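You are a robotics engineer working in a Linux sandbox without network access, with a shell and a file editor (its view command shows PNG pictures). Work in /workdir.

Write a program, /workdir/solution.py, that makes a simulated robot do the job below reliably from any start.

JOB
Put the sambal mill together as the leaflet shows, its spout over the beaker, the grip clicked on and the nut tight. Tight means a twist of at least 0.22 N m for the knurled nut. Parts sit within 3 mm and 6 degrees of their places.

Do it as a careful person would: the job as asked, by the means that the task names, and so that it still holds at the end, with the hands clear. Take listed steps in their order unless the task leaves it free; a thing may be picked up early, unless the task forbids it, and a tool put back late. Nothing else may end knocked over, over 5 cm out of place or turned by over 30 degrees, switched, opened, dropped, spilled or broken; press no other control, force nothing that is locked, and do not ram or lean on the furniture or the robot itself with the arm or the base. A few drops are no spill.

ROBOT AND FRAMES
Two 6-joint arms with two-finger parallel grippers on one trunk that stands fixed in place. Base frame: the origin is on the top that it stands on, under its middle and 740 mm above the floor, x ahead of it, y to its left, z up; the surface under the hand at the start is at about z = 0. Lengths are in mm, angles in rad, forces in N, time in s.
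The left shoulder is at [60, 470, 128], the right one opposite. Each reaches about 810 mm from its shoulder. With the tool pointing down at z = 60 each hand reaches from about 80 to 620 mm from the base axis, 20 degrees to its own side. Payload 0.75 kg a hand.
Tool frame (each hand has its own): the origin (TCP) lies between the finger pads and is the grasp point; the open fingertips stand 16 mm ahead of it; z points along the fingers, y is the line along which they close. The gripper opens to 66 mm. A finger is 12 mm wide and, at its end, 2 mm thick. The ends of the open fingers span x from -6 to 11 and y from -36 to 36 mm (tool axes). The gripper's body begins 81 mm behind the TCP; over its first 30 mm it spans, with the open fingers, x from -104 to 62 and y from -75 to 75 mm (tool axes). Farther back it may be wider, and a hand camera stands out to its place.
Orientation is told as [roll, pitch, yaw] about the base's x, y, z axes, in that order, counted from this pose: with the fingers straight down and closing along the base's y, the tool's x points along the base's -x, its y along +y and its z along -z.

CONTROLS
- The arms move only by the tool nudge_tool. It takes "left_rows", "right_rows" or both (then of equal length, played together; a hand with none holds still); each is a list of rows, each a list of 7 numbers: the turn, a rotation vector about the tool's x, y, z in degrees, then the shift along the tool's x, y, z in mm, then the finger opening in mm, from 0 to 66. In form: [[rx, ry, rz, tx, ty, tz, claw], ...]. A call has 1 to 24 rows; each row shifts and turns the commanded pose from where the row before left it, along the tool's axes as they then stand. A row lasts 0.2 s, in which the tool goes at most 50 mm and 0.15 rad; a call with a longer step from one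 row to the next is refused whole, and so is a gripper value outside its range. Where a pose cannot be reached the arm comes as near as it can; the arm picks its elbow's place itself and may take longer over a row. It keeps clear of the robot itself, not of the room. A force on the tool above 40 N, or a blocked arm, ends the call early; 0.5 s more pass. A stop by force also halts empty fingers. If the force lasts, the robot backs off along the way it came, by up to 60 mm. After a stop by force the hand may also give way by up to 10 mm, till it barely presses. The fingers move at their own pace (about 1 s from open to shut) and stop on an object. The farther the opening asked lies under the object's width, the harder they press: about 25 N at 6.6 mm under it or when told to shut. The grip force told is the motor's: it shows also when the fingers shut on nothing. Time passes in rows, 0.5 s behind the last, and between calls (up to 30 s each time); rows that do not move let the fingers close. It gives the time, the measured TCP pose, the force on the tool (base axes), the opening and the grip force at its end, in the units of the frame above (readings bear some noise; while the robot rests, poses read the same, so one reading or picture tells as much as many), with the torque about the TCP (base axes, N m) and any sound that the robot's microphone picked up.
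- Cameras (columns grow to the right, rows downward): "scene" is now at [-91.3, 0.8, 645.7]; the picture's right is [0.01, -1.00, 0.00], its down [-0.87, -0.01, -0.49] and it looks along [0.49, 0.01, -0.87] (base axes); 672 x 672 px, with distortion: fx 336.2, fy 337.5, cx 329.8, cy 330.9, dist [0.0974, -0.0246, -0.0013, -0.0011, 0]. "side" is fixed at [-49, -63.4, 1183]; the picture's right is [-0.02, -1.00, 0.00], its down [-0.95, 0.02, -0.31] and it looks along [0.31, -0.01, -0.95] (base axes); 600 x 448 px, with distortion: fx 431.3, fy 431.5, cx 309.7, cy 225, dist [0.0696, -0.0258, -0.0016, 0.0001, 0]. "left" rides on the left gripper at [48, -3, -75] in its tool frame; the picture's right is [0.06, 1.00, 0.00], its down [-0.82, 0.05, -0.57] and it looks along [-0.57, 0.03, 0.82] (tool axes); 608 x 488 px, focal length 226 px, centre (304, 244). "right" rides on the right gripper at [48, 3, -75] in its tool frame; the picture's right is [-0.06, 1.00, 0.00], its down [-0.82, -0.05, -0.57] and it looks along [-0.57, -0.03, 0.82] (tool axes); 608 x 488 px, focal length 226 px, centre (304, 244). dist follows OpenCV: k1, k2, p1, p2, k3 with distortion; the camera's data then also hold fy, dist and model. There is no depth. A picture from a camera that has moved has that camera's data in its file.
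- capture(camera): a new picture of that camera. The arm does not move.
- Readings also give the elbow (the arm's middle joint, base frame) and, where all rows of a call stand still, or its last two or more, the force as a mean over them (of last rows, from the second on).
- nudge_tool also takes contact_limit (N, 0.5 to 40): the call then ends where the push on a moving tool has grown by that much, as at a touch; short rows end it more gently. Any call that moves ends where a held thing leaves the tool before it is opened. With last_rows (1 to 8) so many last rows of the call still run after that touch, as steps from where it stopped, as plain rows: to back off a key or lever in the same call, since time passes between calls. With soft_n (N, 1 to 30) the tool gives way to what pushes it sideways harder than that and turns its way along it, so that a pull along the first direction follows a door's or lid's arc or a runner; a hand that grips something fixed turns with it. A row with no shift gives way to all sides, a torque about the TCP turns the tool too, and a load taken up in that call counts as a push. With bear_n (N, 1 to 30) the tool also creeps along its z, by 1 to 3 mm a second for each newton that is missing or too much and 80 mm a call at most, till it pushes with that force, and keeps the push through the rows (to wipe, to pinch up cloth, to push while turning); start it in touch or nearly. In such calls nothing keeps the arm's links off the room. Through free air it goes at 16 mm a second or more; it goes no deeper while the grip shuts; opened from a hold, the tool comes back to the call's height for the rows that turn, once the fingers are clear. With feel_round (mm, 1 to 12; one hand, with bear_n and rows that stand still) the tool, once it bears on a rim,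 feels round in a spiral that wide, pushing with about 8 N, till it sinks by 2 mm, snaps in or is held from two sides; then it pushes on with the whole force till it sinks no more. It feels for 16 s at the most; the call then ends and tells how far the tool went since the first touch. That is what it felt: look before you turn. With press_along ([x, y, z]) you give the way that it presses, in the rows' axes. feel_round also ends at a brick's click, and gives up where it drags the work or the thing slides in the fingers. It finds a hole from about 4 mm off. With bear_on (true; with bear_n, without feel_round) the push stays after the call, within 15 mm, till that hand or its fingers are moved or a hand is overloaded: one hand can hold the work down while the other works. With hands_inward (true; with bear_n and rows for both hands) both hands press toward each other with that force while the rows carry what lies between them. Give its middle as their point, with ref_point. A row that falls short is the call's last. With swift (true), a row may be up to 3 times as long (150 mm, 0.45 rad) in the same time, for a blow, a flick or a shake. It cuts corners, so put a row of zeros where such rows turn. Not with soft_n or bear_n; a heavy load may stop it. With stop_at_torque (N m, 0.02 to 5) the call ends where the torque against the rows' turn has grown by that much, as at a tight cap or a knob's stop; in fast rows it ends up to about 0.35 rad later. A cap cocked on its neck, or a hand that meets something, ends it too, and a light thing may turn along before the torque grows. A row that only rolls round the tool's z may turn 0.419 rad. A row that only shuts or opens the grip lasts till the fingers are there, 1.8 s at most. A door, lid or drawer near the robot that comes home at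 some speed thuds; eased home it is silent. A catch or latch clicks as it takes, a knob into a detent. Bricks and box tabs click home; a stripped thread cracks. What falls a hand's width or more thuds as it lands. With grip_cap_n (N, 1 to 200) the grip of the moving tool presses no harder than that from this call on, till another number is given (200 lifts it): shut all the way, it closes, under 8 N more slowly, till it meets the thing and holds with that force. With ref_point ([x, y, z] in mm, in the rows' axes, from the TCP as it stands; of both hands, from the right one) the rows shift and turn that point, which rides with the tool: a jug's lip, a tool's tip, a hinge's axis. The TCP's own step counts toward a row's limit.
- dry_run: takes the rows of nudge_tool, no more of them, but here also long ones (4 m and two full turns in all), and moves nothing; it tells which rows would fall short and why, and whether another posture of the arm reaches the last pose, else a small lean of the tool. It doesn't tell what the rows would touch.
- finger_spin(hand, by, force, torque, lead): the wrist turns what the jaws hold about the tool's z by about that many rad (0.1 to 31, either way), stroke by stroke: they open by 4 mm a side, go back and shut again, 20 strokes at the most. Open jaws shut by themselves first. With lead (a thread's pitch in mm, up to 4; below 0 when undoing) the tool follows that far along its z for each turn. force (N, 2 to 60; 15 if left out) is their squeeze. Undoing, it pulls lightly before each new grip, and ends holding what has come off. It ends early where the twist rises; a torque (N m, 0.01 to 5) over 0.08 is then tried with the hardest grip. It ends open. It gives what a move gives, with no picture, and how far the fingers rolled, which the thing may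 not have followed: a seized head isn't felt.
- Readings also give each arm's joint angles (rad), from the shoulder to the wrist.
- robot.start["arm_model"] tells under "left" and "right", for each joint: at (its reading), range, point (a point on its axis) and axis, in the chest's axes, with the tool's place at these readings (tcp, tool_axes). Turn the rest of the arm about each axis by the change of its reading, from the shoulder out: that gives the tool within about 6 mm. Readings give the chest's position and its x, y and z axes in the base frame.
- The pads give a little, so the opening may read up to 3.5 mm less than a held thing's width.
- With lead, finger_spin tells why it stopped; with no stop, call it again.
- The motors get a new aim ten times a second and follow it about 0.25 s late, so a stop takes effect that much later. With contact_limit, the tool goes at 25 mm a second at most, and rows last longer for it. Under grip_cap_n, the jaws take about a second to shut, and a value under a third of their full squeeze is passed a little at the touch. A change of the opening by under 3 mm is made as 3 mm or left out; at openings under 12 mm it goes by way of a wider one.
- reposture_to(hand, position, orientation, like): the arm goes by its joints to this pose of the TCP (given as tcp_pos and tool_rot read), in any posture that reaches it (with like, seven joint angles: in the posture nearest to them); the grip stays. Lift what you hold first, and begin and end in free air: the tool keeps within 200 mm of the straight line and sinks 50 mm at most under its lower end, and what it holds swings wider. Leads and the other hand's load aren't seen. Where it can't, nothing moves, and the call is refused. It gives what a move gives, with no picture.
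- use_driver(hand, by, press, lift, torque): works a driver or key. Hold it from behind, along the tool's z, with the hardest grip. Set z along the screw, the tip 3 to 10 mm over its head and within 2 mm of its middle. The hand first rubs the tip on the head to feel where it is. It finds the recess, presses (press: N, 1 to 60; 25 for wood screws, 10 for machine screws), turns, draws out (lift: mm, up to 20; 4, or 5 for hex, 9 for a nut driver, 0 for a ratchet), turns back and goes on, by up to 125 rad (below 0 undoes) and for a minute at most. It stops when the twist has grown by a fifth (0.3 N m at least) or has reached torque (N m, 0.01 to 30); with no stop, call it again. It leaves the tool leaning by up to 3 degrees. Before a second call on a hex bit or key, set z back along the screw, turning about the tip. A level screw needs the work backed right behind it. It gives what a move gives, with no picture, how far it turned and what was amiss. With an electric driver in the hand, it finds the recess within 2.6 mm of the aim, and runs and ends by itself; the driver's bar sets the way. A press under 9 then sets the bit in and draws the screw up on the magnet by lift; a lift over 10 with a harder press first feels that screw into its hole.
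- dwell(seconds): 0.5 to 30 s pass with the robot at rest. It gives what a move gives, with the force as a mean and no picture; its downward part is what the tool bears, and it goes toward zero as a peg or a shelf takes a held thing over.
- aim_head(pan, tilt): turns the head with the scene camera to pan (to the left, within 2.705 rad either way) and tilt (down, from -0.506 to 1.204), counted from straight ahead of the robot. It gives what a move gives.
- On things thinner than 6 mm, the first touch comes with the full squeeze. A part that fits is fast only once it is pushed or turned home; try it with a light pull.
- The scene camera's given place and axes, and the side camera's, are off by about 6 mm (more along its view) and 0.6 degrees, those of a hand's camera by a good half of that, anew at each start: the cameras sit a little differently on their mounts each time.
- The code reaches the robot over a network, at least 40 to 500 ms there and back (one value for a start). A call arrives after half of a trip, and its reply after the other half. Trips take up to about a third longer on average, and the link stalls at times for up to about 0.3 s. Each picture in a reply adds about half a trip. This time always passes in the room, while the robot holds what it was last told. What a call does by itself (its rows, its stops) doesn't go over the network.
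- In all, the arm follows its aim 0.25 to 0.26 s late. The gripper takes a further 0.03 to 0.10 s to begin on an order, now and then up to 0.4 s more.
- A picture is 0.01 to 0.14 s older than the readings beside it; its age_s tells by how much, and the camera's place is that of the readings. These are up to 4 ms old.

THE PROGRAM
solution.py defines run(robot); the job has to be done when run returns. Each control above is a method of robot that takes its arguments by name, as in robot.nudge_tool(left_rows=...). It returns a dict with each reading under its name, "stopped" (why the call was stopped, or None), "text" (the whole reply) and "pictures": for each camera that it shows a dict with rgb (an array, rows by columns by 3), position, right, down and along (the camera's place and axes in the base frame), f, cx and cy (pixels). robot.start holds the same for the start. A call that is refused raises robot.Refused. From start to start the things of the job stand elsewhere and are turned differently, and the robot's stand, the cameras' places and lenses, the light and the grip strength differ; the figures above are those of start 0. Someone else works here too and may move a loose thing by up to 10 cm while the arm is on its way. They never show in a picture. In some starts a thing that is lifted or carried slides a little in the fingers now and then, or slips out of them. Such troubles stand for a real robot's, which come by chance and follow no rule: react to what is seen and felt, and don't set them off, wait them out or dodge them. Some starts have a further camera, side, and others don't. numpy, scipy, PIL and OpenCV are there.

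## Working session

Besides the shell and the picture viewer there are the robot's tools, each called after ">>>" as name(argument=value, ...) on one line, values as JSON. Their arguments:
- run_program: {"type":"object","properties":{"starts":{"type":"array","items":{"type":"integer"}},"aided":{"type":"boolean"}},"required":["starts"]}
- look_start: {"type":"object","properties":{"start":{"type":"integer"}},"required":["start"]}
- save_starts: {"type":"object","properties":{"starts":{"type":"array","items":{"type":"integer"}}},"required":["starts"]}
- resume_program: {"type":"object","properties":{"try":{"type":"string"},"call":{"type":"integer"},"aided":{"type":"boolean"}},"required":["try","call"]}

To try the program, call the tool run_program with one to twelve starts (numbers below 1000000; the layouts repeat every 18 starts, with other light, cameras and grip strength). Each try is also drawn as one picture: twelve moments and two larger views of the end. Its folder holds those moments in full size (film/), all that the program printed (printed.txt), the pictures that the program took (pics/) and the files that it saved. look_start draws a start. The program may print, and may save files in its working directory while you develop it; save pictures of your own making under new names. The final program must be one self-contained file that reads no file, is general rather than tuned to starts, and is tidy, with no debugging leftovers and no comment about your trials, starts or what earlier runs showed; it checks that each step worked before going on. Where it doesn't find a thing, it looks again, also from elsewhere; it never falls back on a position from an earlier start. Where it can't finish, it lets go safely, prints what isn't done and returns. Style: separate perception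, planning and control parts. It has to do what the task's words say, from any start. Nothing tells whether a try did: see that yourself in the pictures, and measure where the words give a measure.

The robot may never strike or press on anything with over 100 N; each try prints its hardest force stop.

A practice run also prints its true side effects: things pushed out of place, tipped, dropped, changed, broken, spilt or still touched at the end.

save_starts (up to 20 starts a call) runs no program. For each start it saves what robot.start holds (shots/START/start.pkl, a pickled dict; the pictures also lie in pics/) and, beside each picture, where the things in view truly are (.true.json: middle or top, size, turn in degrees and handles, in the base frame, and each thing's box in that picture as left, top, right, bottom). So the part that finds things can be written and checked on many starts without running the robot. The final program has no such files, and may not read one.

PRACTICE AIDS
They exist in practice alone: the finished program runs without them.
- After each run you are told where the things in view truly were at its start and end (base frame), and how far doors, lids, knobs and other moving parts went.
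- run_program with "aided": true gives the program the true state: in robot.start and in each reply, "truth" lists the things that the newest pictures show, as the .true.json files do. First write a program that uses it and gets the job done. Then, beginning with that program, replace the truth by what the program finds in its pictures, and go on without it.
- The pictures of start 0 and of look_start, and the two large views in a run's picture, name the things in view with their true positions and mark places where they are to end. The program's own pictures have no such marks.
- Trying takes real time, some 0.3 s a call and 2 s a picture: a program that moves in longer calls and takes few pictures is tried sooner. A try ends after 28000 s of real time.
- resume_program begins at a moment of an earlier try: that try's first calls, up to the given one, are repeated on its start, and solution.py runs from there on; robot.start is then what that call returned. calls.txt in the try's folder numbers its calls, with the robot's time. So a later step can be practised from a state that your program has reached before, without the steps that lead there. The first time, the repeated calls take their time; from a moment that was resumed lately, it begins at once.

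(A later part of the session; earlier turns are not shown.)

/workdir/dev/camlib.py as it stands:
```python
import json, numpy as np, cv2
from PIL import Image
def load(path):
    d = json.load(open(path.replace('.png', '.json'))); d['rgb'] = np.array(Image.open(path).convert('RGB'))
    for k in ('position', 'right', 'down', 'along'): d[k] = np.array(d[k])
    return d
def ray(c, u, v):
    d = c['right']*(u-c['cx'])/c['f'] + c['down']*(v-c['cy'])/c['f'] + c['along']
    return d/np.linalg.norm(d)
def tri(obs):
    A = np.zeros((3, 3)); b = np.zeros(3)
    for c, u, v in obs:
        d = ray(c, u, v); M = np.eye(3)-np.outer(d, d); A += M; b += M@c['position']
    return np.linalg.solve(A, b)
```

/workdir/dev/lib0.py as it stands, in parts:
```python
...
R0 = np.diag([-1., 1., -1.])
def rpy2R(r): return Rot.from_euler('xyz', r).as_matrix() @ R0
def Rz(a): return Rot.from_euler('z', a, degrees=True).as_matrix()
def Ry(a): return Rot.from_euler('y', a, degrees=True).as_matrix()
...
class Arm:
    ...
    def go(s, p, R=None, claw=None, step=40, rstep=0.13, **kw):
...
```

View /workdir/v/a0.png

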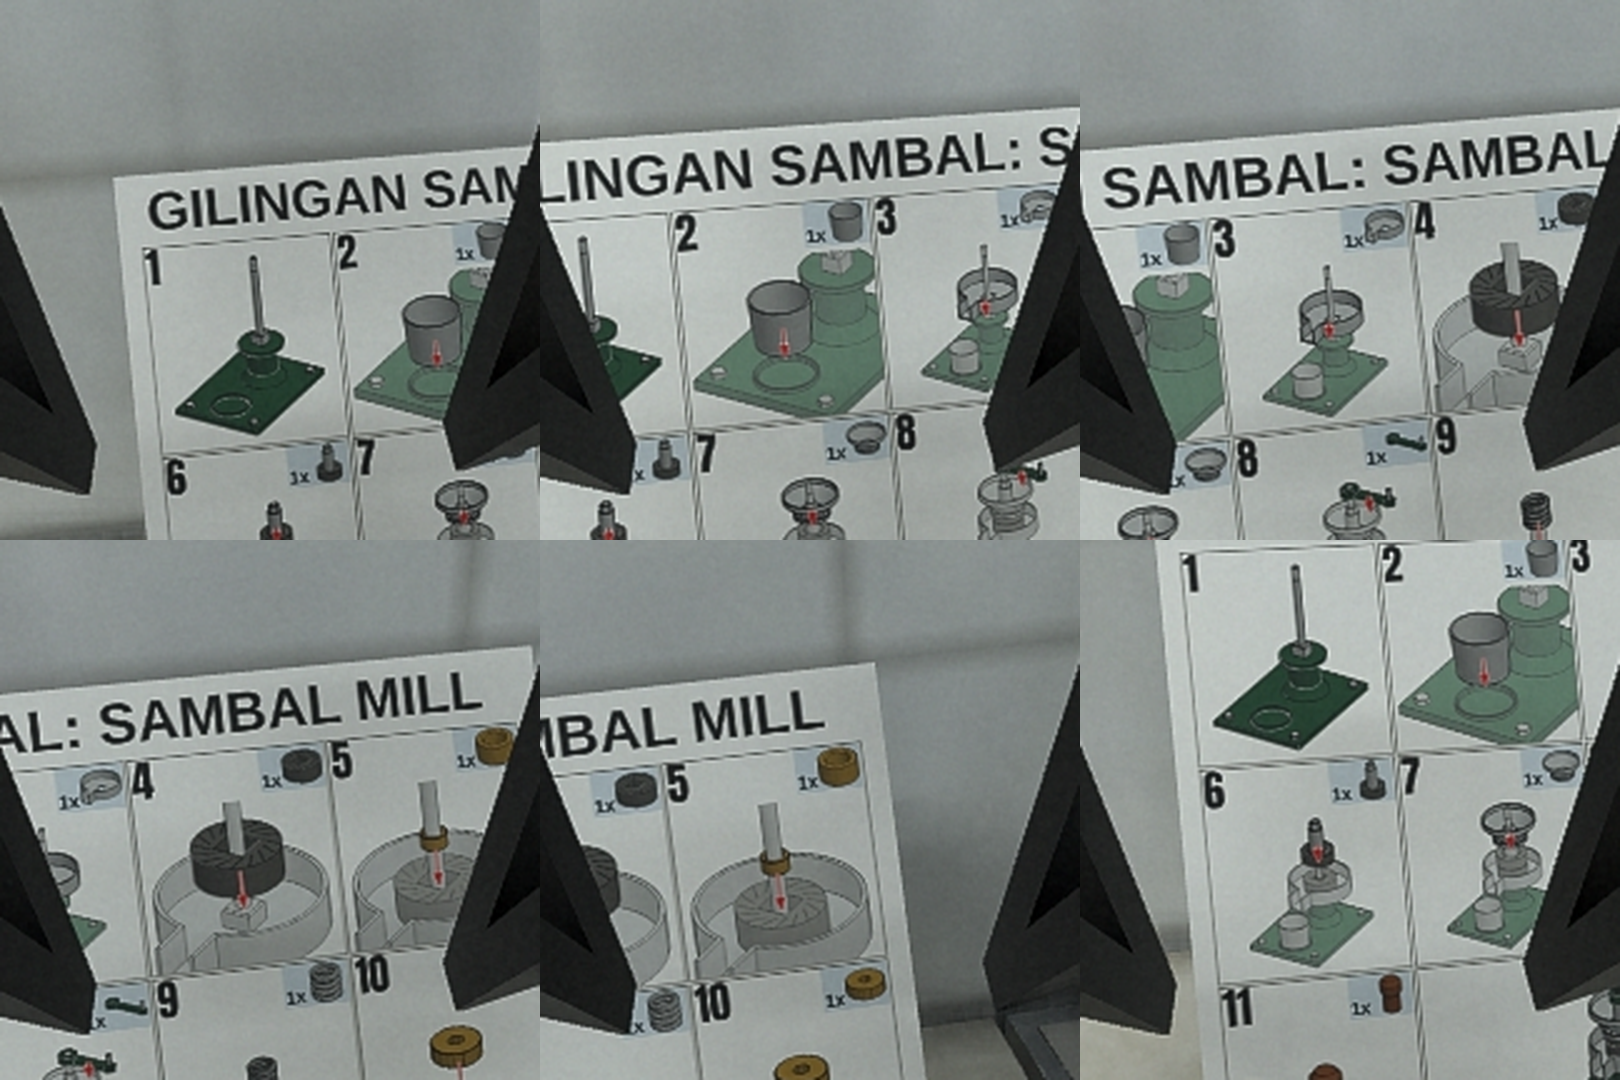

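View /workdir/v/a1.png

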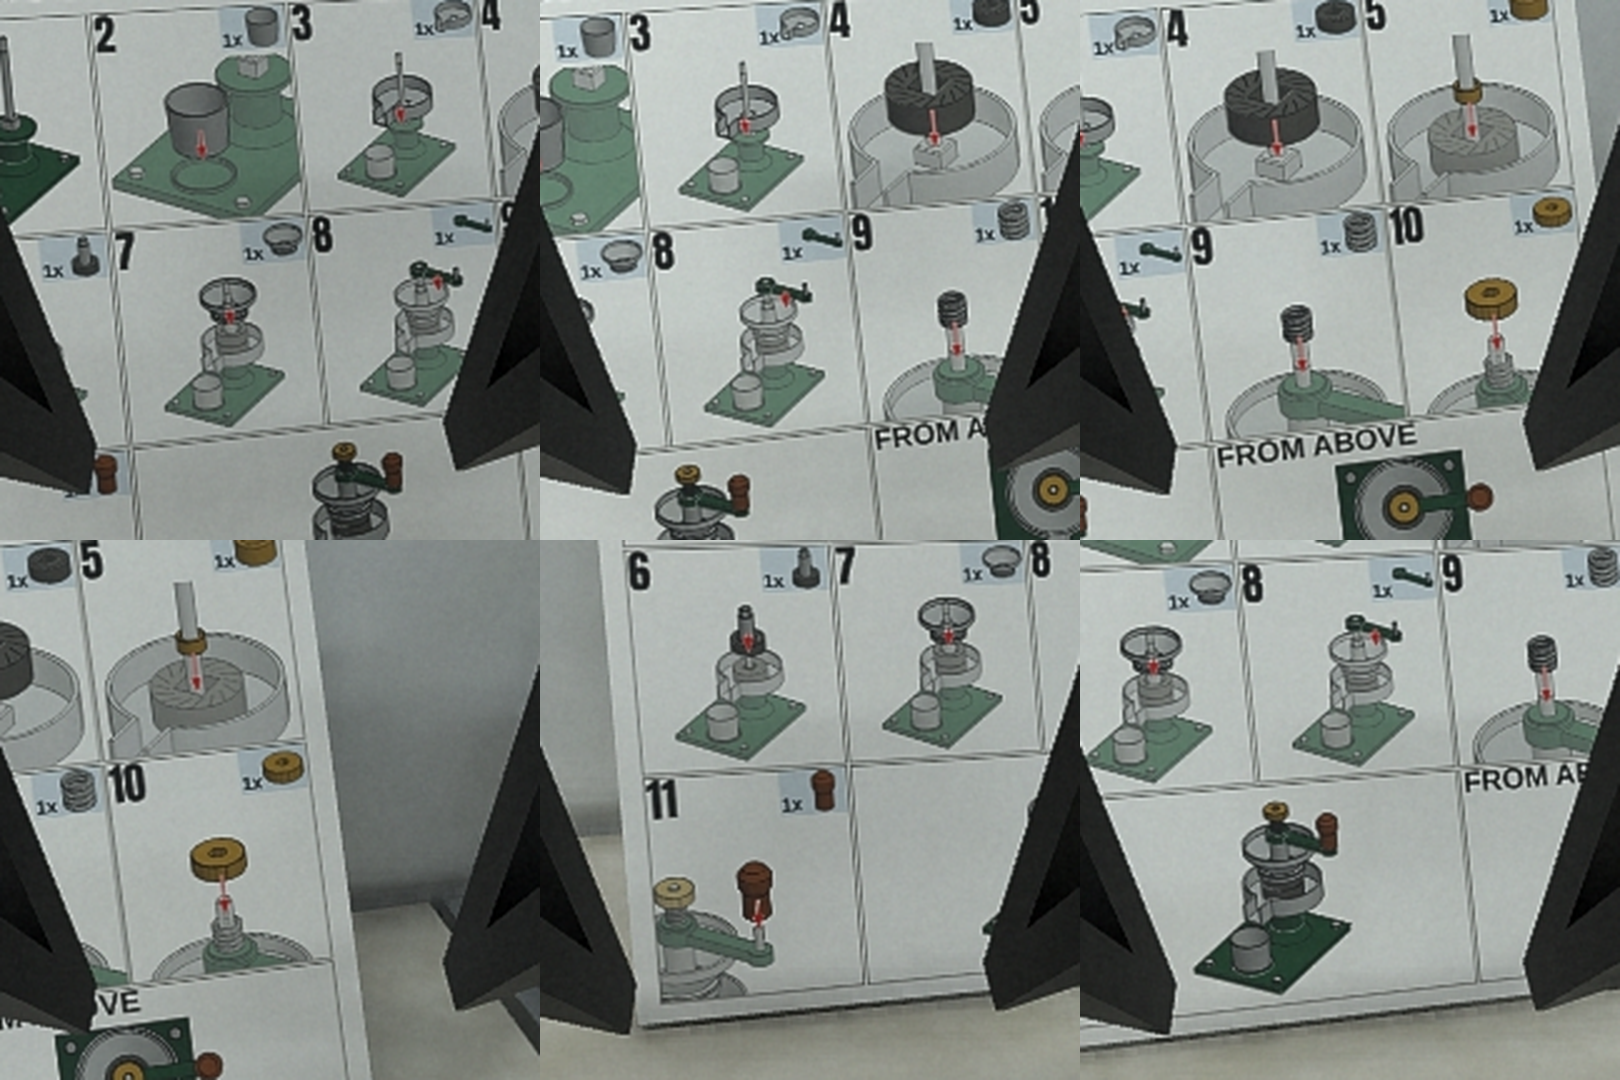

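```bash
cd /workdir
cat >> dev/lib0.py <<'EOF'
def ik(side, p, R):
    sg = 1 if side == 'left' else -1
    S = np.array([60, 470*sg, 128.])
    w = p - 200*R[:, 2] - S
    h = np.arctan2(w[1], w[0]); r = np.hypot(w[0], w[1]); D = np.linalg.norm(w)
    if D > 605: return None
    a, b = 305.9, 300.
    el = np.arccos(np.clip((D*D-a*a-b*b)/(2*a*b), -1, 1))
    up = np.arctan2(r, w[2]) - np.arctan2(b*np.sin(el), a+b*np.cos(el))
    fa = up+el
    F = Rot.from_euler('ZY', [h, fa]).as_matrix()
    e = Rot.from_matrix(F.T @ R).as_euler('ZYZ')
    return np.array([h, up-0.1974, el+0.1974, *e]), D
EOF
python3 -c "
import sys; sys.path.insert(0,'dev')
from lib0 import *
from camlib import *
for i in (0,5):
  d=pickle.load(open(f'shots/{i}/start.pkl','rb'))
  for s in ('left','right'):
    print(ik(s,np.array(d[s+'_tcp_pos']),rpy2R(d[s+'_tool_rot'])), d[s+'_joint angles'])
L=load('shots/0/pics/000_left.png');Rr=load('shots/0/pics/000_right.png');S=load('shots/0/pics/000_scene.png')
print(tri([(Rr,580,177),(S,317,238)]))
print(tri([(Rr,474,150),(L,246,186),(S,319,284)]))
print(tri([(Rr,462,65),(L,251,110),(S,319,339)]))
"
```

```text
(array([-1.05095463e+00,  3.27540611e-01,  8.37727333e-01,  7.59532501e-04,
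        1.99554733e+00, -1.04757178e+00]), np.float64(575.1135355416983)) [1.051, 0.328, 0.0, 0.838, 0.0, 1.995, 1.045]
(array([ 8.76688966e-01,  1.66652042e-01,  1.07341958e+00, -1.44229500e-03,
        1.91867165e+00,  8.71138912e-01]), np.float64(548.7072796243898)) [0.876, 0.168, 0.0, 1.073, 0.0, 1.918, 0.871]
(array([-8.71453954e-01,  1.52074877e-01,  1.09634780e+00, -3.70925127e-04,
        1.91442699e+00, -8.68463206e-01]), np.float64(545.7254966491905)) [0.871, 0.154, 0.0, 1.096, 0.002, 1.915, 0.867]
(array([ 9.01845111e-04, -3.33554011e-01,  1.58701296e+00, -9.02814180e-05,
        1.90213344e+00, -6.12692654e-03]), np.float64(465.45414411214693)) [0.002, -0.333, 0.0, 1.587, 0.0, 1.902, -0.007]
[326.19559439  26.77519576 221.99641387]
[334.50475381  30.08278544  89.47609592]
[249.17699779  29.82189098   9.55509011]
```

```bash
cd /workdir; cat >> dev/lib0.py <<'EOF'
def heading(side, P):
    sg = 1 if side == 'left' else -1
    return np.degrees(np.arctan2(P[1]-470*sg, P[0]-60))
def pose(head, tilt, roll):
    return Rz(head) @ Ry(-tilt) @ Rz(roll) @ R0
def look(a, P, tilt, roll=0, q=(25, 0, 50), dh=0, cap=True, lift=0):
    P = np.array(P, float)
    R = pose(heading(a.side, P)+dh, tilt, roll)
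    p = P - R @ np.array(q, float)
    s = ik(a.side, p, R)
    if s is None or s[1] > 592:
        print('unreachable', P, tilt, roll, s); return None
    if lift:
        a.go([a.p[0], a.p[1], max(a.p[2], lift)]); a.go([p[0], p[1], max(p[2], lift)], R)
    a.go(p, R)
    if cap: return a.r.capture(camera=a.side)
EOF
cat dev/lib0.py > solution.py; cat >> solution.py <<'EOF'
def run(robot):
    a = Arm(robot, 'right'); b = Arm(robot, 'left')
    T = {t['name']: t for t in robot.start['truth']}
    a.go([250, -330, 250], pose(20, 0, 0))
    b.go([250, 200, 280], pose(-50, 10, 0))
    look(b, [333, 29, 215], 50, q=(20, 0, 45))
    look(b, [333, 29, 215], 30, q=(20, 0, 45))
    b.go([290, 100, 220], pose(-58, 30, 0))
    look(b, [333, 29, 100], 30, q=(30, 0, 70))
    look(b, [333, 29, 60], 45, q=(30, 0, 90))
    b.go([250, 150, 200], pose(-58, 0, 0))
    look(b, [250, 29, 10], 0, q=(30, 0, 80))
    for n in ('grooved bed stone', 'brass spacer', 'spouted catch pan', 'steel beaker', 'pressure spring'):
        c = T[n]['centre']; s = T[n]['size']
        d = 30 + max(s)/2
        look(b, c, 0 if n != 'pressure spring' else 20, q=(25, 0, d), lift=130)
        look(b, c, 45, q=(20, 0, d))
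    b.go([b.p[0], b.p[1], 150]); b.go([300, 400, 250], pose(0, 0, 0))
    for n in ('knurled nut', 'runner stone', 'crank arm', 'mill hopper', 'wooden crank grip'):
        c = T[n]['centre']; s = T[n]['size']
        d = 30 + max(s)/2
        look(a, c, 0 if n != 'wooden crank grip' else 20, q=(25, 0, d), lift=130)
        look(a, c, 45, q=(20, 0, d))
    a.go([a.p[0], a.p[1], 150])
EOF
```

```text
(no output)
```

>>> run_program(starts=[0], aided=true)

```text
start 0: the program ran to its end; ended at 87 s after 77 calls; force stops 1, the hardest at 54 N; side effects: none; picture: runs/005_start0/film.png
truly, at the start (base frame, mm): steel beaker middle [452.0, 362.0, 23.0], turned 81.0 degrees; spouted catch pan middle [360.0, 222.0, 14.0], turned 98.0 degrees; grooved bed stone middle [136.0, 192.0, 11.0], turned 44.0 degrees; brass spacer middle [237.0, 312.0, 5.0], turned 137.0 degrees; runner stone middle [242.0, -116.0, 40.0], turned -6.0 degrees; mill hopper middle [394.0, -116.0, 23.0], turned 91.0 degrees; crank arm middle [367.0, -318.0, 18.0], turned -66.0 degrees; pressure spring middle [522.0, 126.0, 9.0], turned -74.0 degrees; knurled nut middle [182.0, -227.0, 8.0], turned -113.0 degrees; wooden crank grip middle [456.0, 21.0, 14.0], turned 23.0 degrees; leaflet middle [625.0, -262.0, 133.0], turned -91.0 degrees
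truly, at the end (base frame, mm): steel beaker middle [452.0, 362.0, 23.0], turned 81.0 degrees; spouted catch pan middle [360.0, 222.0, 14.0], turned 98.0 degrees; grooved bed stone middle [136.0, 192.0, 11.0], turned 44.0 degrees; brass spacer middle [237.0, 312.0, 5.0], turned 137.0 degrees; runner stone middle [242.0, -116.0, 40.0], turned -6.0 degrees; mill hopper middle [394.0, -116.0, 23.0], turned 91.0 degrees; crank arm middle [367.0, -318.0, 18.0], turned -66.0 degrees; pressure spring middle [522.0, 126.0, 9.0], turned -74.0 degrees; knurled nut middle [182.0, -227.0, 8.0], turned -113.0 degrees; wooden crank grip middle [456.0, 21.0, 14.0], turned 23.0 degrees; leaflet middle [625.0, -262.0, 133.0], turned -91.0 degrees; tomato middle [586.0, 335.0, 25.0], turned -10.0 degrees; tomato middle [591.0, 450.0, 24.0], turned -90.0 degrees; enamel plate middle [611.0, 390.0, 8.0], turned -90.0 degrees; tomato middle [636.0, 390.0, 25.0], turned -50.0 degrees
0.2  39.7  -4. ] [2.1 2.9 5.1] F [-9.4, 7.2, -2.3] None [] 46.3
left go [530. 120.  55.] err [-9.9 39.2  3.1] [1.7 2.6 4.9] F [1.8, -0.8, 2.5] None [] 47.4
left go [511. 134.  51.] err [-11.   39.3  -8.5] [2.4 3.9 4.9] F [7.8, -7.2, -3.8] None [] 49.1
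left go [511. 134. 150.] err [ -8.7  37.  -14.8] [2.6 4.1 4.8] F [-1.2, -0.7, -5.2] None [] 50.6
left go [300. 400. 250.] err [-23.6  12.9  14.2] [1.6 3.2 4.5] F [-0.5, 0.2, -3.9] None [] 53.1
right go [ 250. -330.  250.] err [ 0.4  0.5 -0.4] [ 0.2  0.2 -0.2] F [-0.3, -0.1, -0.3] None [] 53.9
right go [ 193. -205.  130.] err [1.8 1.2 4.3] [ 0.3 -0.4 -0.9] F [0.7, 0.4, 3.0] None [] 55.8
right go [ 193. -205.   55.] err [2.2 2.  4.9] [ 0.3 -0.4 -0.7] F [-0.1, 1.3, 2.2] None [] 56.8
right go [ 173. -244.   55.] err [1.8 2.2 0.7] [-0.  -0.1  0. ] F [1.9, 5.0, -0.8] None [] 59.3
right go [ 173. -244.  130.] err [ 0.1 -0.6 -6.4] [-0.4  0.1 -0.1] F [-1.3, 0.4, -4.8] None [] 60.6
right go [253. -94. 130.] err [ 0.4 -1.6 -0.6] [-0.2  0.1 -0.1] F [-3.5, -7.5, -1.1] None [] 62.7
right go [253. -94. 110.] err [2.  1.4 3.8] [ 0.2 -0.1 -0.1] F [0.7, 0.1, 2.7] None [] 63.5
right go [ 226. -147.  104.] err [ 0.4  2.2 -1.8] [-0.6 -0.1  0. ] F [2.4, 6.2, -1.1] None [] 66.2
right go [ 226. -147.  130.] err [-2.8 -0.2 -7. ] [-0.9  0.4  0.3] F [0.8, -0.4, -5.6] None [] 67.4
right go [ 389. -307.  130.] err [-3.1  2.2 -1.4] [0.5 0.5 0.4] F [-6.9, -3.3, -0.2] None [] 69.6
right go [ 389. -307.  104.] err [0.3 3.5 3.2] [0.6 0.1 0.4] F [-0.3, 1.4, 3.7] None [] 70.5
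right go [ 325. -339.   93.] err [0.7 0.7 0.2] [-0.1  0.9 -0.4] F [4.6, 2.0, 0.1] None [] 72.8
right go [ 325. -339.  130.] err [-4.   1.  -5.5] [-0.1  1.1  0. ] F [1.0, -1.0, -4.9] None [] 73.9
right go [411. -98. 130.] err [ 1.  -2.1 -2.2] [-0.4  0.1 -0.8] F [-7.8, -8.1, -2.4] None [] 76.0
right go [411. -98. 104.] err [3.1 0.  3.6] [-0.1 -0.1 -0.7] F [0.0, 0.5, 4.0] None [] 76.8
right go [ 364. -147.   94.] err [ 0.7  1.9 -5.2] [-0.6  0.6  0. ] F [5.6, 4.2, -2.0] None [] 79.4
right go [ 364. -147.  130.] err [ -2.    0.5 -10.5] [-0.8  0.8  0.1] F [-0.1, -0.2, -4.6] None [] 80.5
right go [459.  25. 130.] err [ 5.  -3.3 -6. ] [-0.7  0.6 -0.7] F [-10.1, -12.2, -2.6] None [] 82.4
right go [459.  25.  73.] err [  4.8  -2.5 -18.6] [-1.5  1.2 -0.7] F [14.8, 16.9, -0.4] None [] 83.5
right go [441.   2.  66.] err [  3.8  -2.3 -14. ] [-1.4  1.3 -0.7] F [8.3, 9.2, -3.6] None [] 85.2
right go [441.   2. 150.] err [  2.5  -3.  -19.2] [-1.6  1.3 -0.6] F [1.2, 0.1, -4.9] None [] 86.7
```

```bash
cd /workdir; cut -c1-220 runs/005_start0/printed.txt | head -14; grep -n -i force runs/005_start0/printed.txt | cut -c1-300; cat > dev/sheet.py <<'EOF'
import sys, glob
from PIL import Image, ImageDraw
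def sheet(files, out, cols=4, crop=None, scale=1.0):
    ims = []
    for f in files:
        im = Image.open(f).convert('RGB')
        if crop: im = im.crop(crop)
        im = im.resize((int(im.width*scale), int(im.height*scale)), Image.LANCZOS)
        ImageDraw.Draw(im).text((3, 3), f.split('/')[-1][:-4], fill=(255, 0, 255))
        ims.append(im)
    w = max(i.width for i in ims); h = max(i.height for i in ims)
    W = Image.new('RGB', (w*min(cols, len(ims)), h*((len(ims)+cols-1)//cols)))
    for i, im in enumerate(ims): W.paste(im, ((i % cols)*w, (i//cols)*h))
    W.save(out)
EOF
python3 -c "
import sys,glob; sys.path.insert(0,'dev')
from sheet import sheet
f=sorted(glob.glob('runs/005_start0/pics/*.png'))[4:]
print(len(f))
sheet(f,'v/a.png',5,(144,0,464,300))
"
```

```text
right go [ 250. -330.  250.] err [1.1 1.5 0.7] [ 0.2  0.1 -0.3] F [3.2, 3.3, 3.3] None [] 1.7
left go [250. 200. 280.] err [-0.6 -1.8 -0.9] [ 0.2  0.2 -0. ] F [2.9, -6.3, 5.3] None [] 3.7
left go [322.  47. 259.] err [1.6 4.1 4.5] [-0.2  0.1  0.5] F [0.3, -1.0, 4.1] None [] 5.6
left go [330.  33. 264.] err [ 0.1  4.5 -1.2] [0.1 0.  0. ] F [-5.6, 8.2, -5.1] None [] 7.1
left go [290. 100. 220.] err [ 0.8 -0.1 -2.1] [ 0.4  0.3 -0. ] F [3.7, -7.7, 2.4] None [] 8.7
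left go [328.  37. 176.] err [-0.8  6.1 -1.4] [0.5 0.2 0.3] F [-5.0, 8.3, -2.1] None [] 10.0
left go [311.  65. 145.] err [ 1.1  0.1 -3.5] [ 0.7  0.5 -0.1] F [2.8, -6.9, -1.3] None [] 11.5
left go [250. 150. 200.] err [ 0.1  3.1 -0.1] [-0.2 -0.2  0.2] F [-3.7, 7.4, -3.0] None [] 13.8
left go [262.   1.  90.] err [-0.7 18.3 15.7] [0.8 0.4 5.7] F [1.0, -6.3, 4.6] stopped in row 5 (left hand): the force on the tool passed its limit at 54 N (the readings are from after the stop); the commanded pose is no
left go [262.   1. 130.] err [-1.8 19.9  3.9] [1.7 0.8 5. ] F [-0.2, 0.0, -4.3] None [] 16.8
left go [143. 168. 130.] err [-11.7   8.2  17.7] [ 0.5 -0.   5.1] F [3.2, -7.0, 1.2] None [] 18.8
left go [143. 168.  70.] err [-11.9   7.5  23.8] [-0.1 -0.3  4.9] F [1.0, -0.7, 1.9] None [] 19.9
left go [129. 219.  67.] err [-15.    6.9  20.7] [-0.   0.1  5.6] F [2.3, -4.8, 1.1] None [] 22.2
left go [129. 219. 130.] err [-16.7  10.5  14.1] [ 0.6 -0.2  4.8] F [-1.4, -0.1, -5.4] None [] 23.6
9:left go [262.   1.  90.] err [-0.7 18.3 15.7] [0.8 0.4 5.7] F [1.0, -6.3, 4.6] stopped in row 5 (left hand): the force on the tool passed its limit at 54 N (the readings are from after the stop); the commanded pose is now the measured one [] 15.8
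25
```

View /workdir/v/a.png

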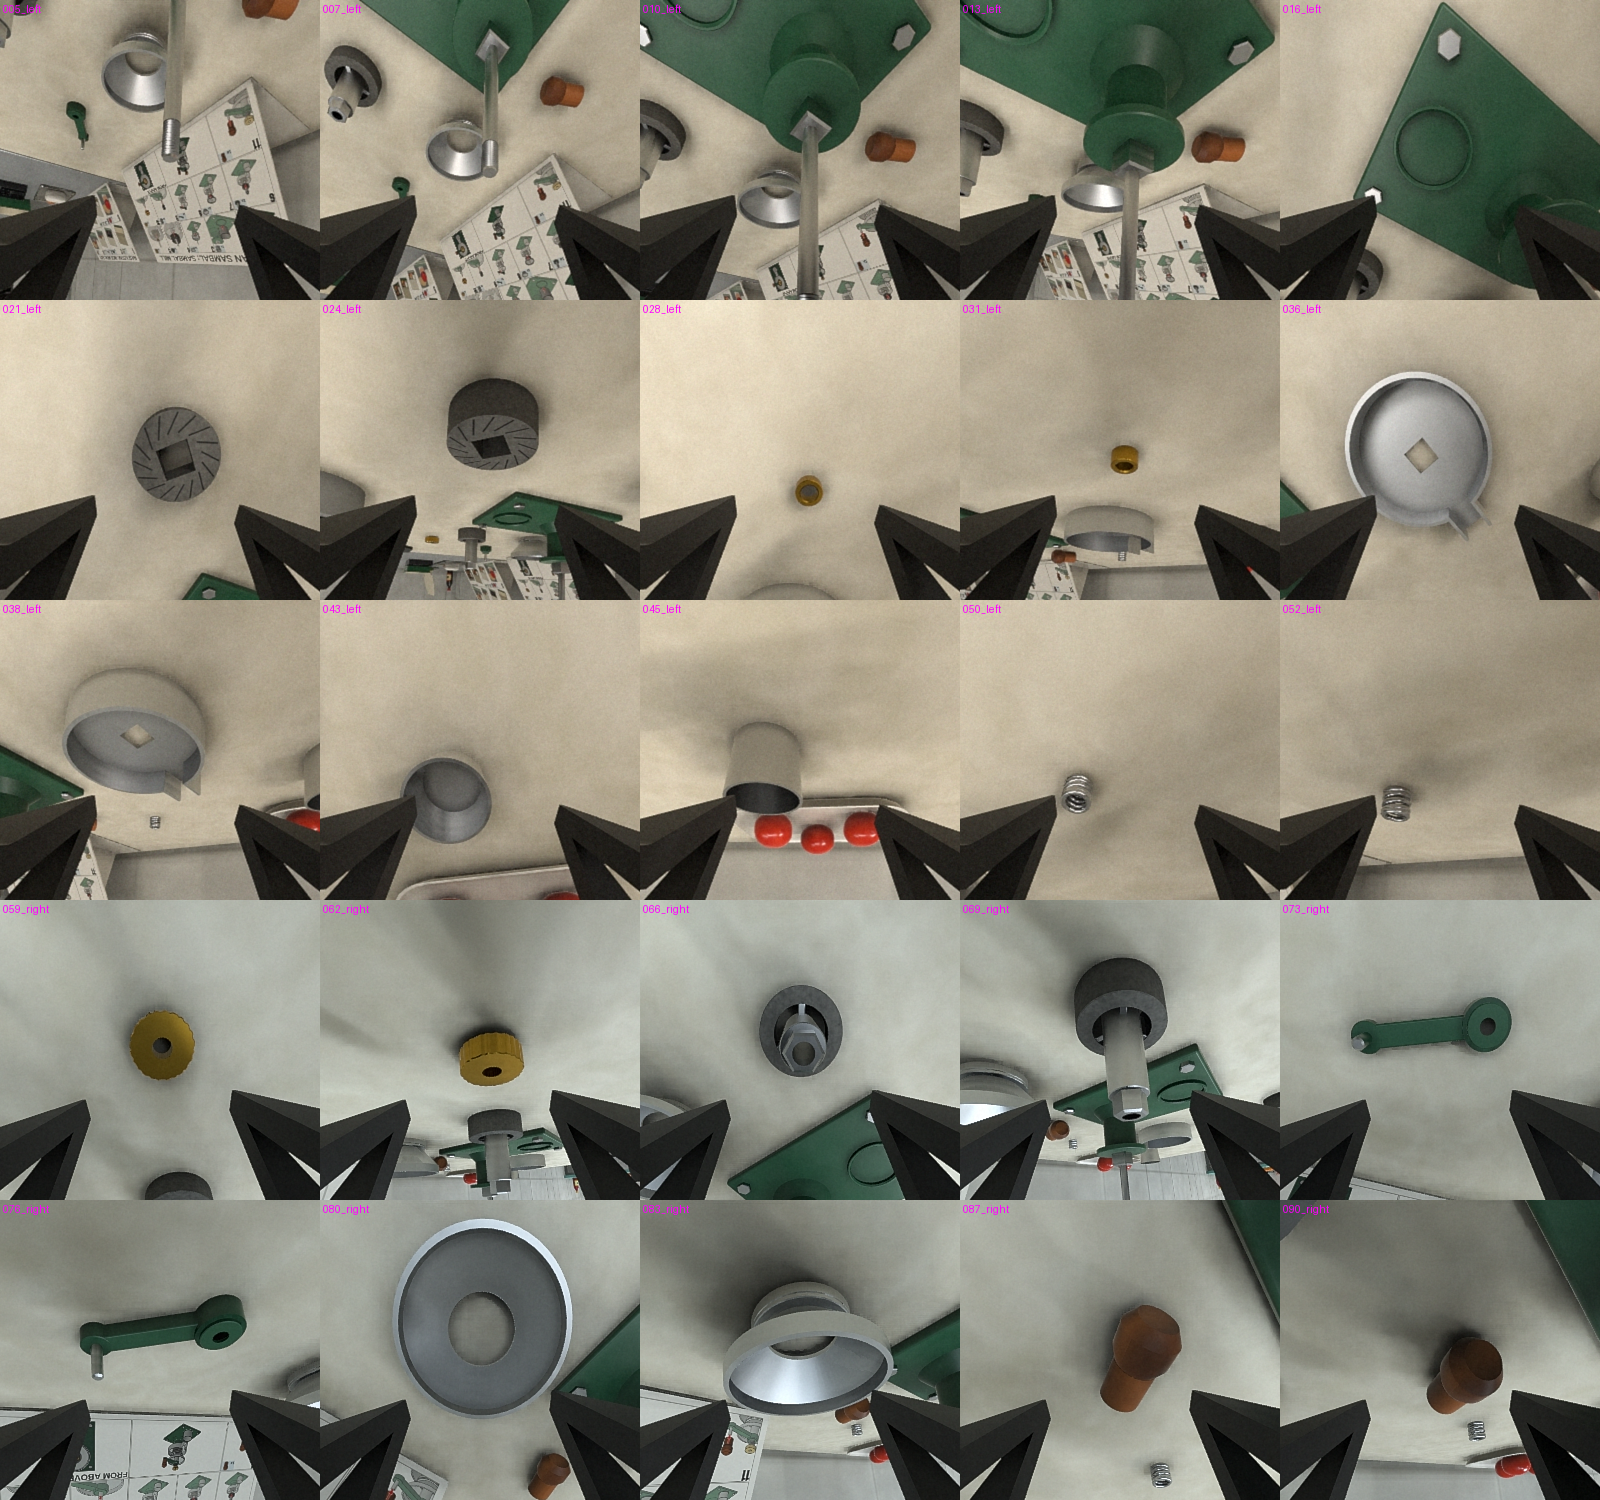

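```bash
cd /workdir; python3 -c "
from PIL import Image
P='runs/005_start0/pics/'
def c(n,box,s): 
    im=Image.open(P+n+'.png').crop(box); return im.resize((int(im.width*s),int(im.height*s)),Image.BICUBIC).rotate(180).point(lambda v:int(255*(v/255)**0.7))
W=Image.new('RGB',(1600,1000))
W.paste(c('013_left',(240,0,400,200),3),(0,0))
W.paste(c('005_left',(290,100,340,175),8),(480,0))
W.paste(c('069_right',(245,45,365,230),3.24),(880,0))
W.paste(c('066_right',(255,75,355,185),3.3),(1270,0))
W.paste(c('083_right',(220,70,405,225),2.58),(0,600))
W.paste(c('076_right',(215,85,400,190),3),(480,600))
W.paste(c('090_right',(280,125,380,225),3.3),(1270,363))
W.paste(c('052_left',(235,178,285,228),4.6),(1040,600))
W.paste(c('062_right',(275,122,355,192),4),(1270,700))
W.save('v/a.png')
"
```

```text
(no output)
```

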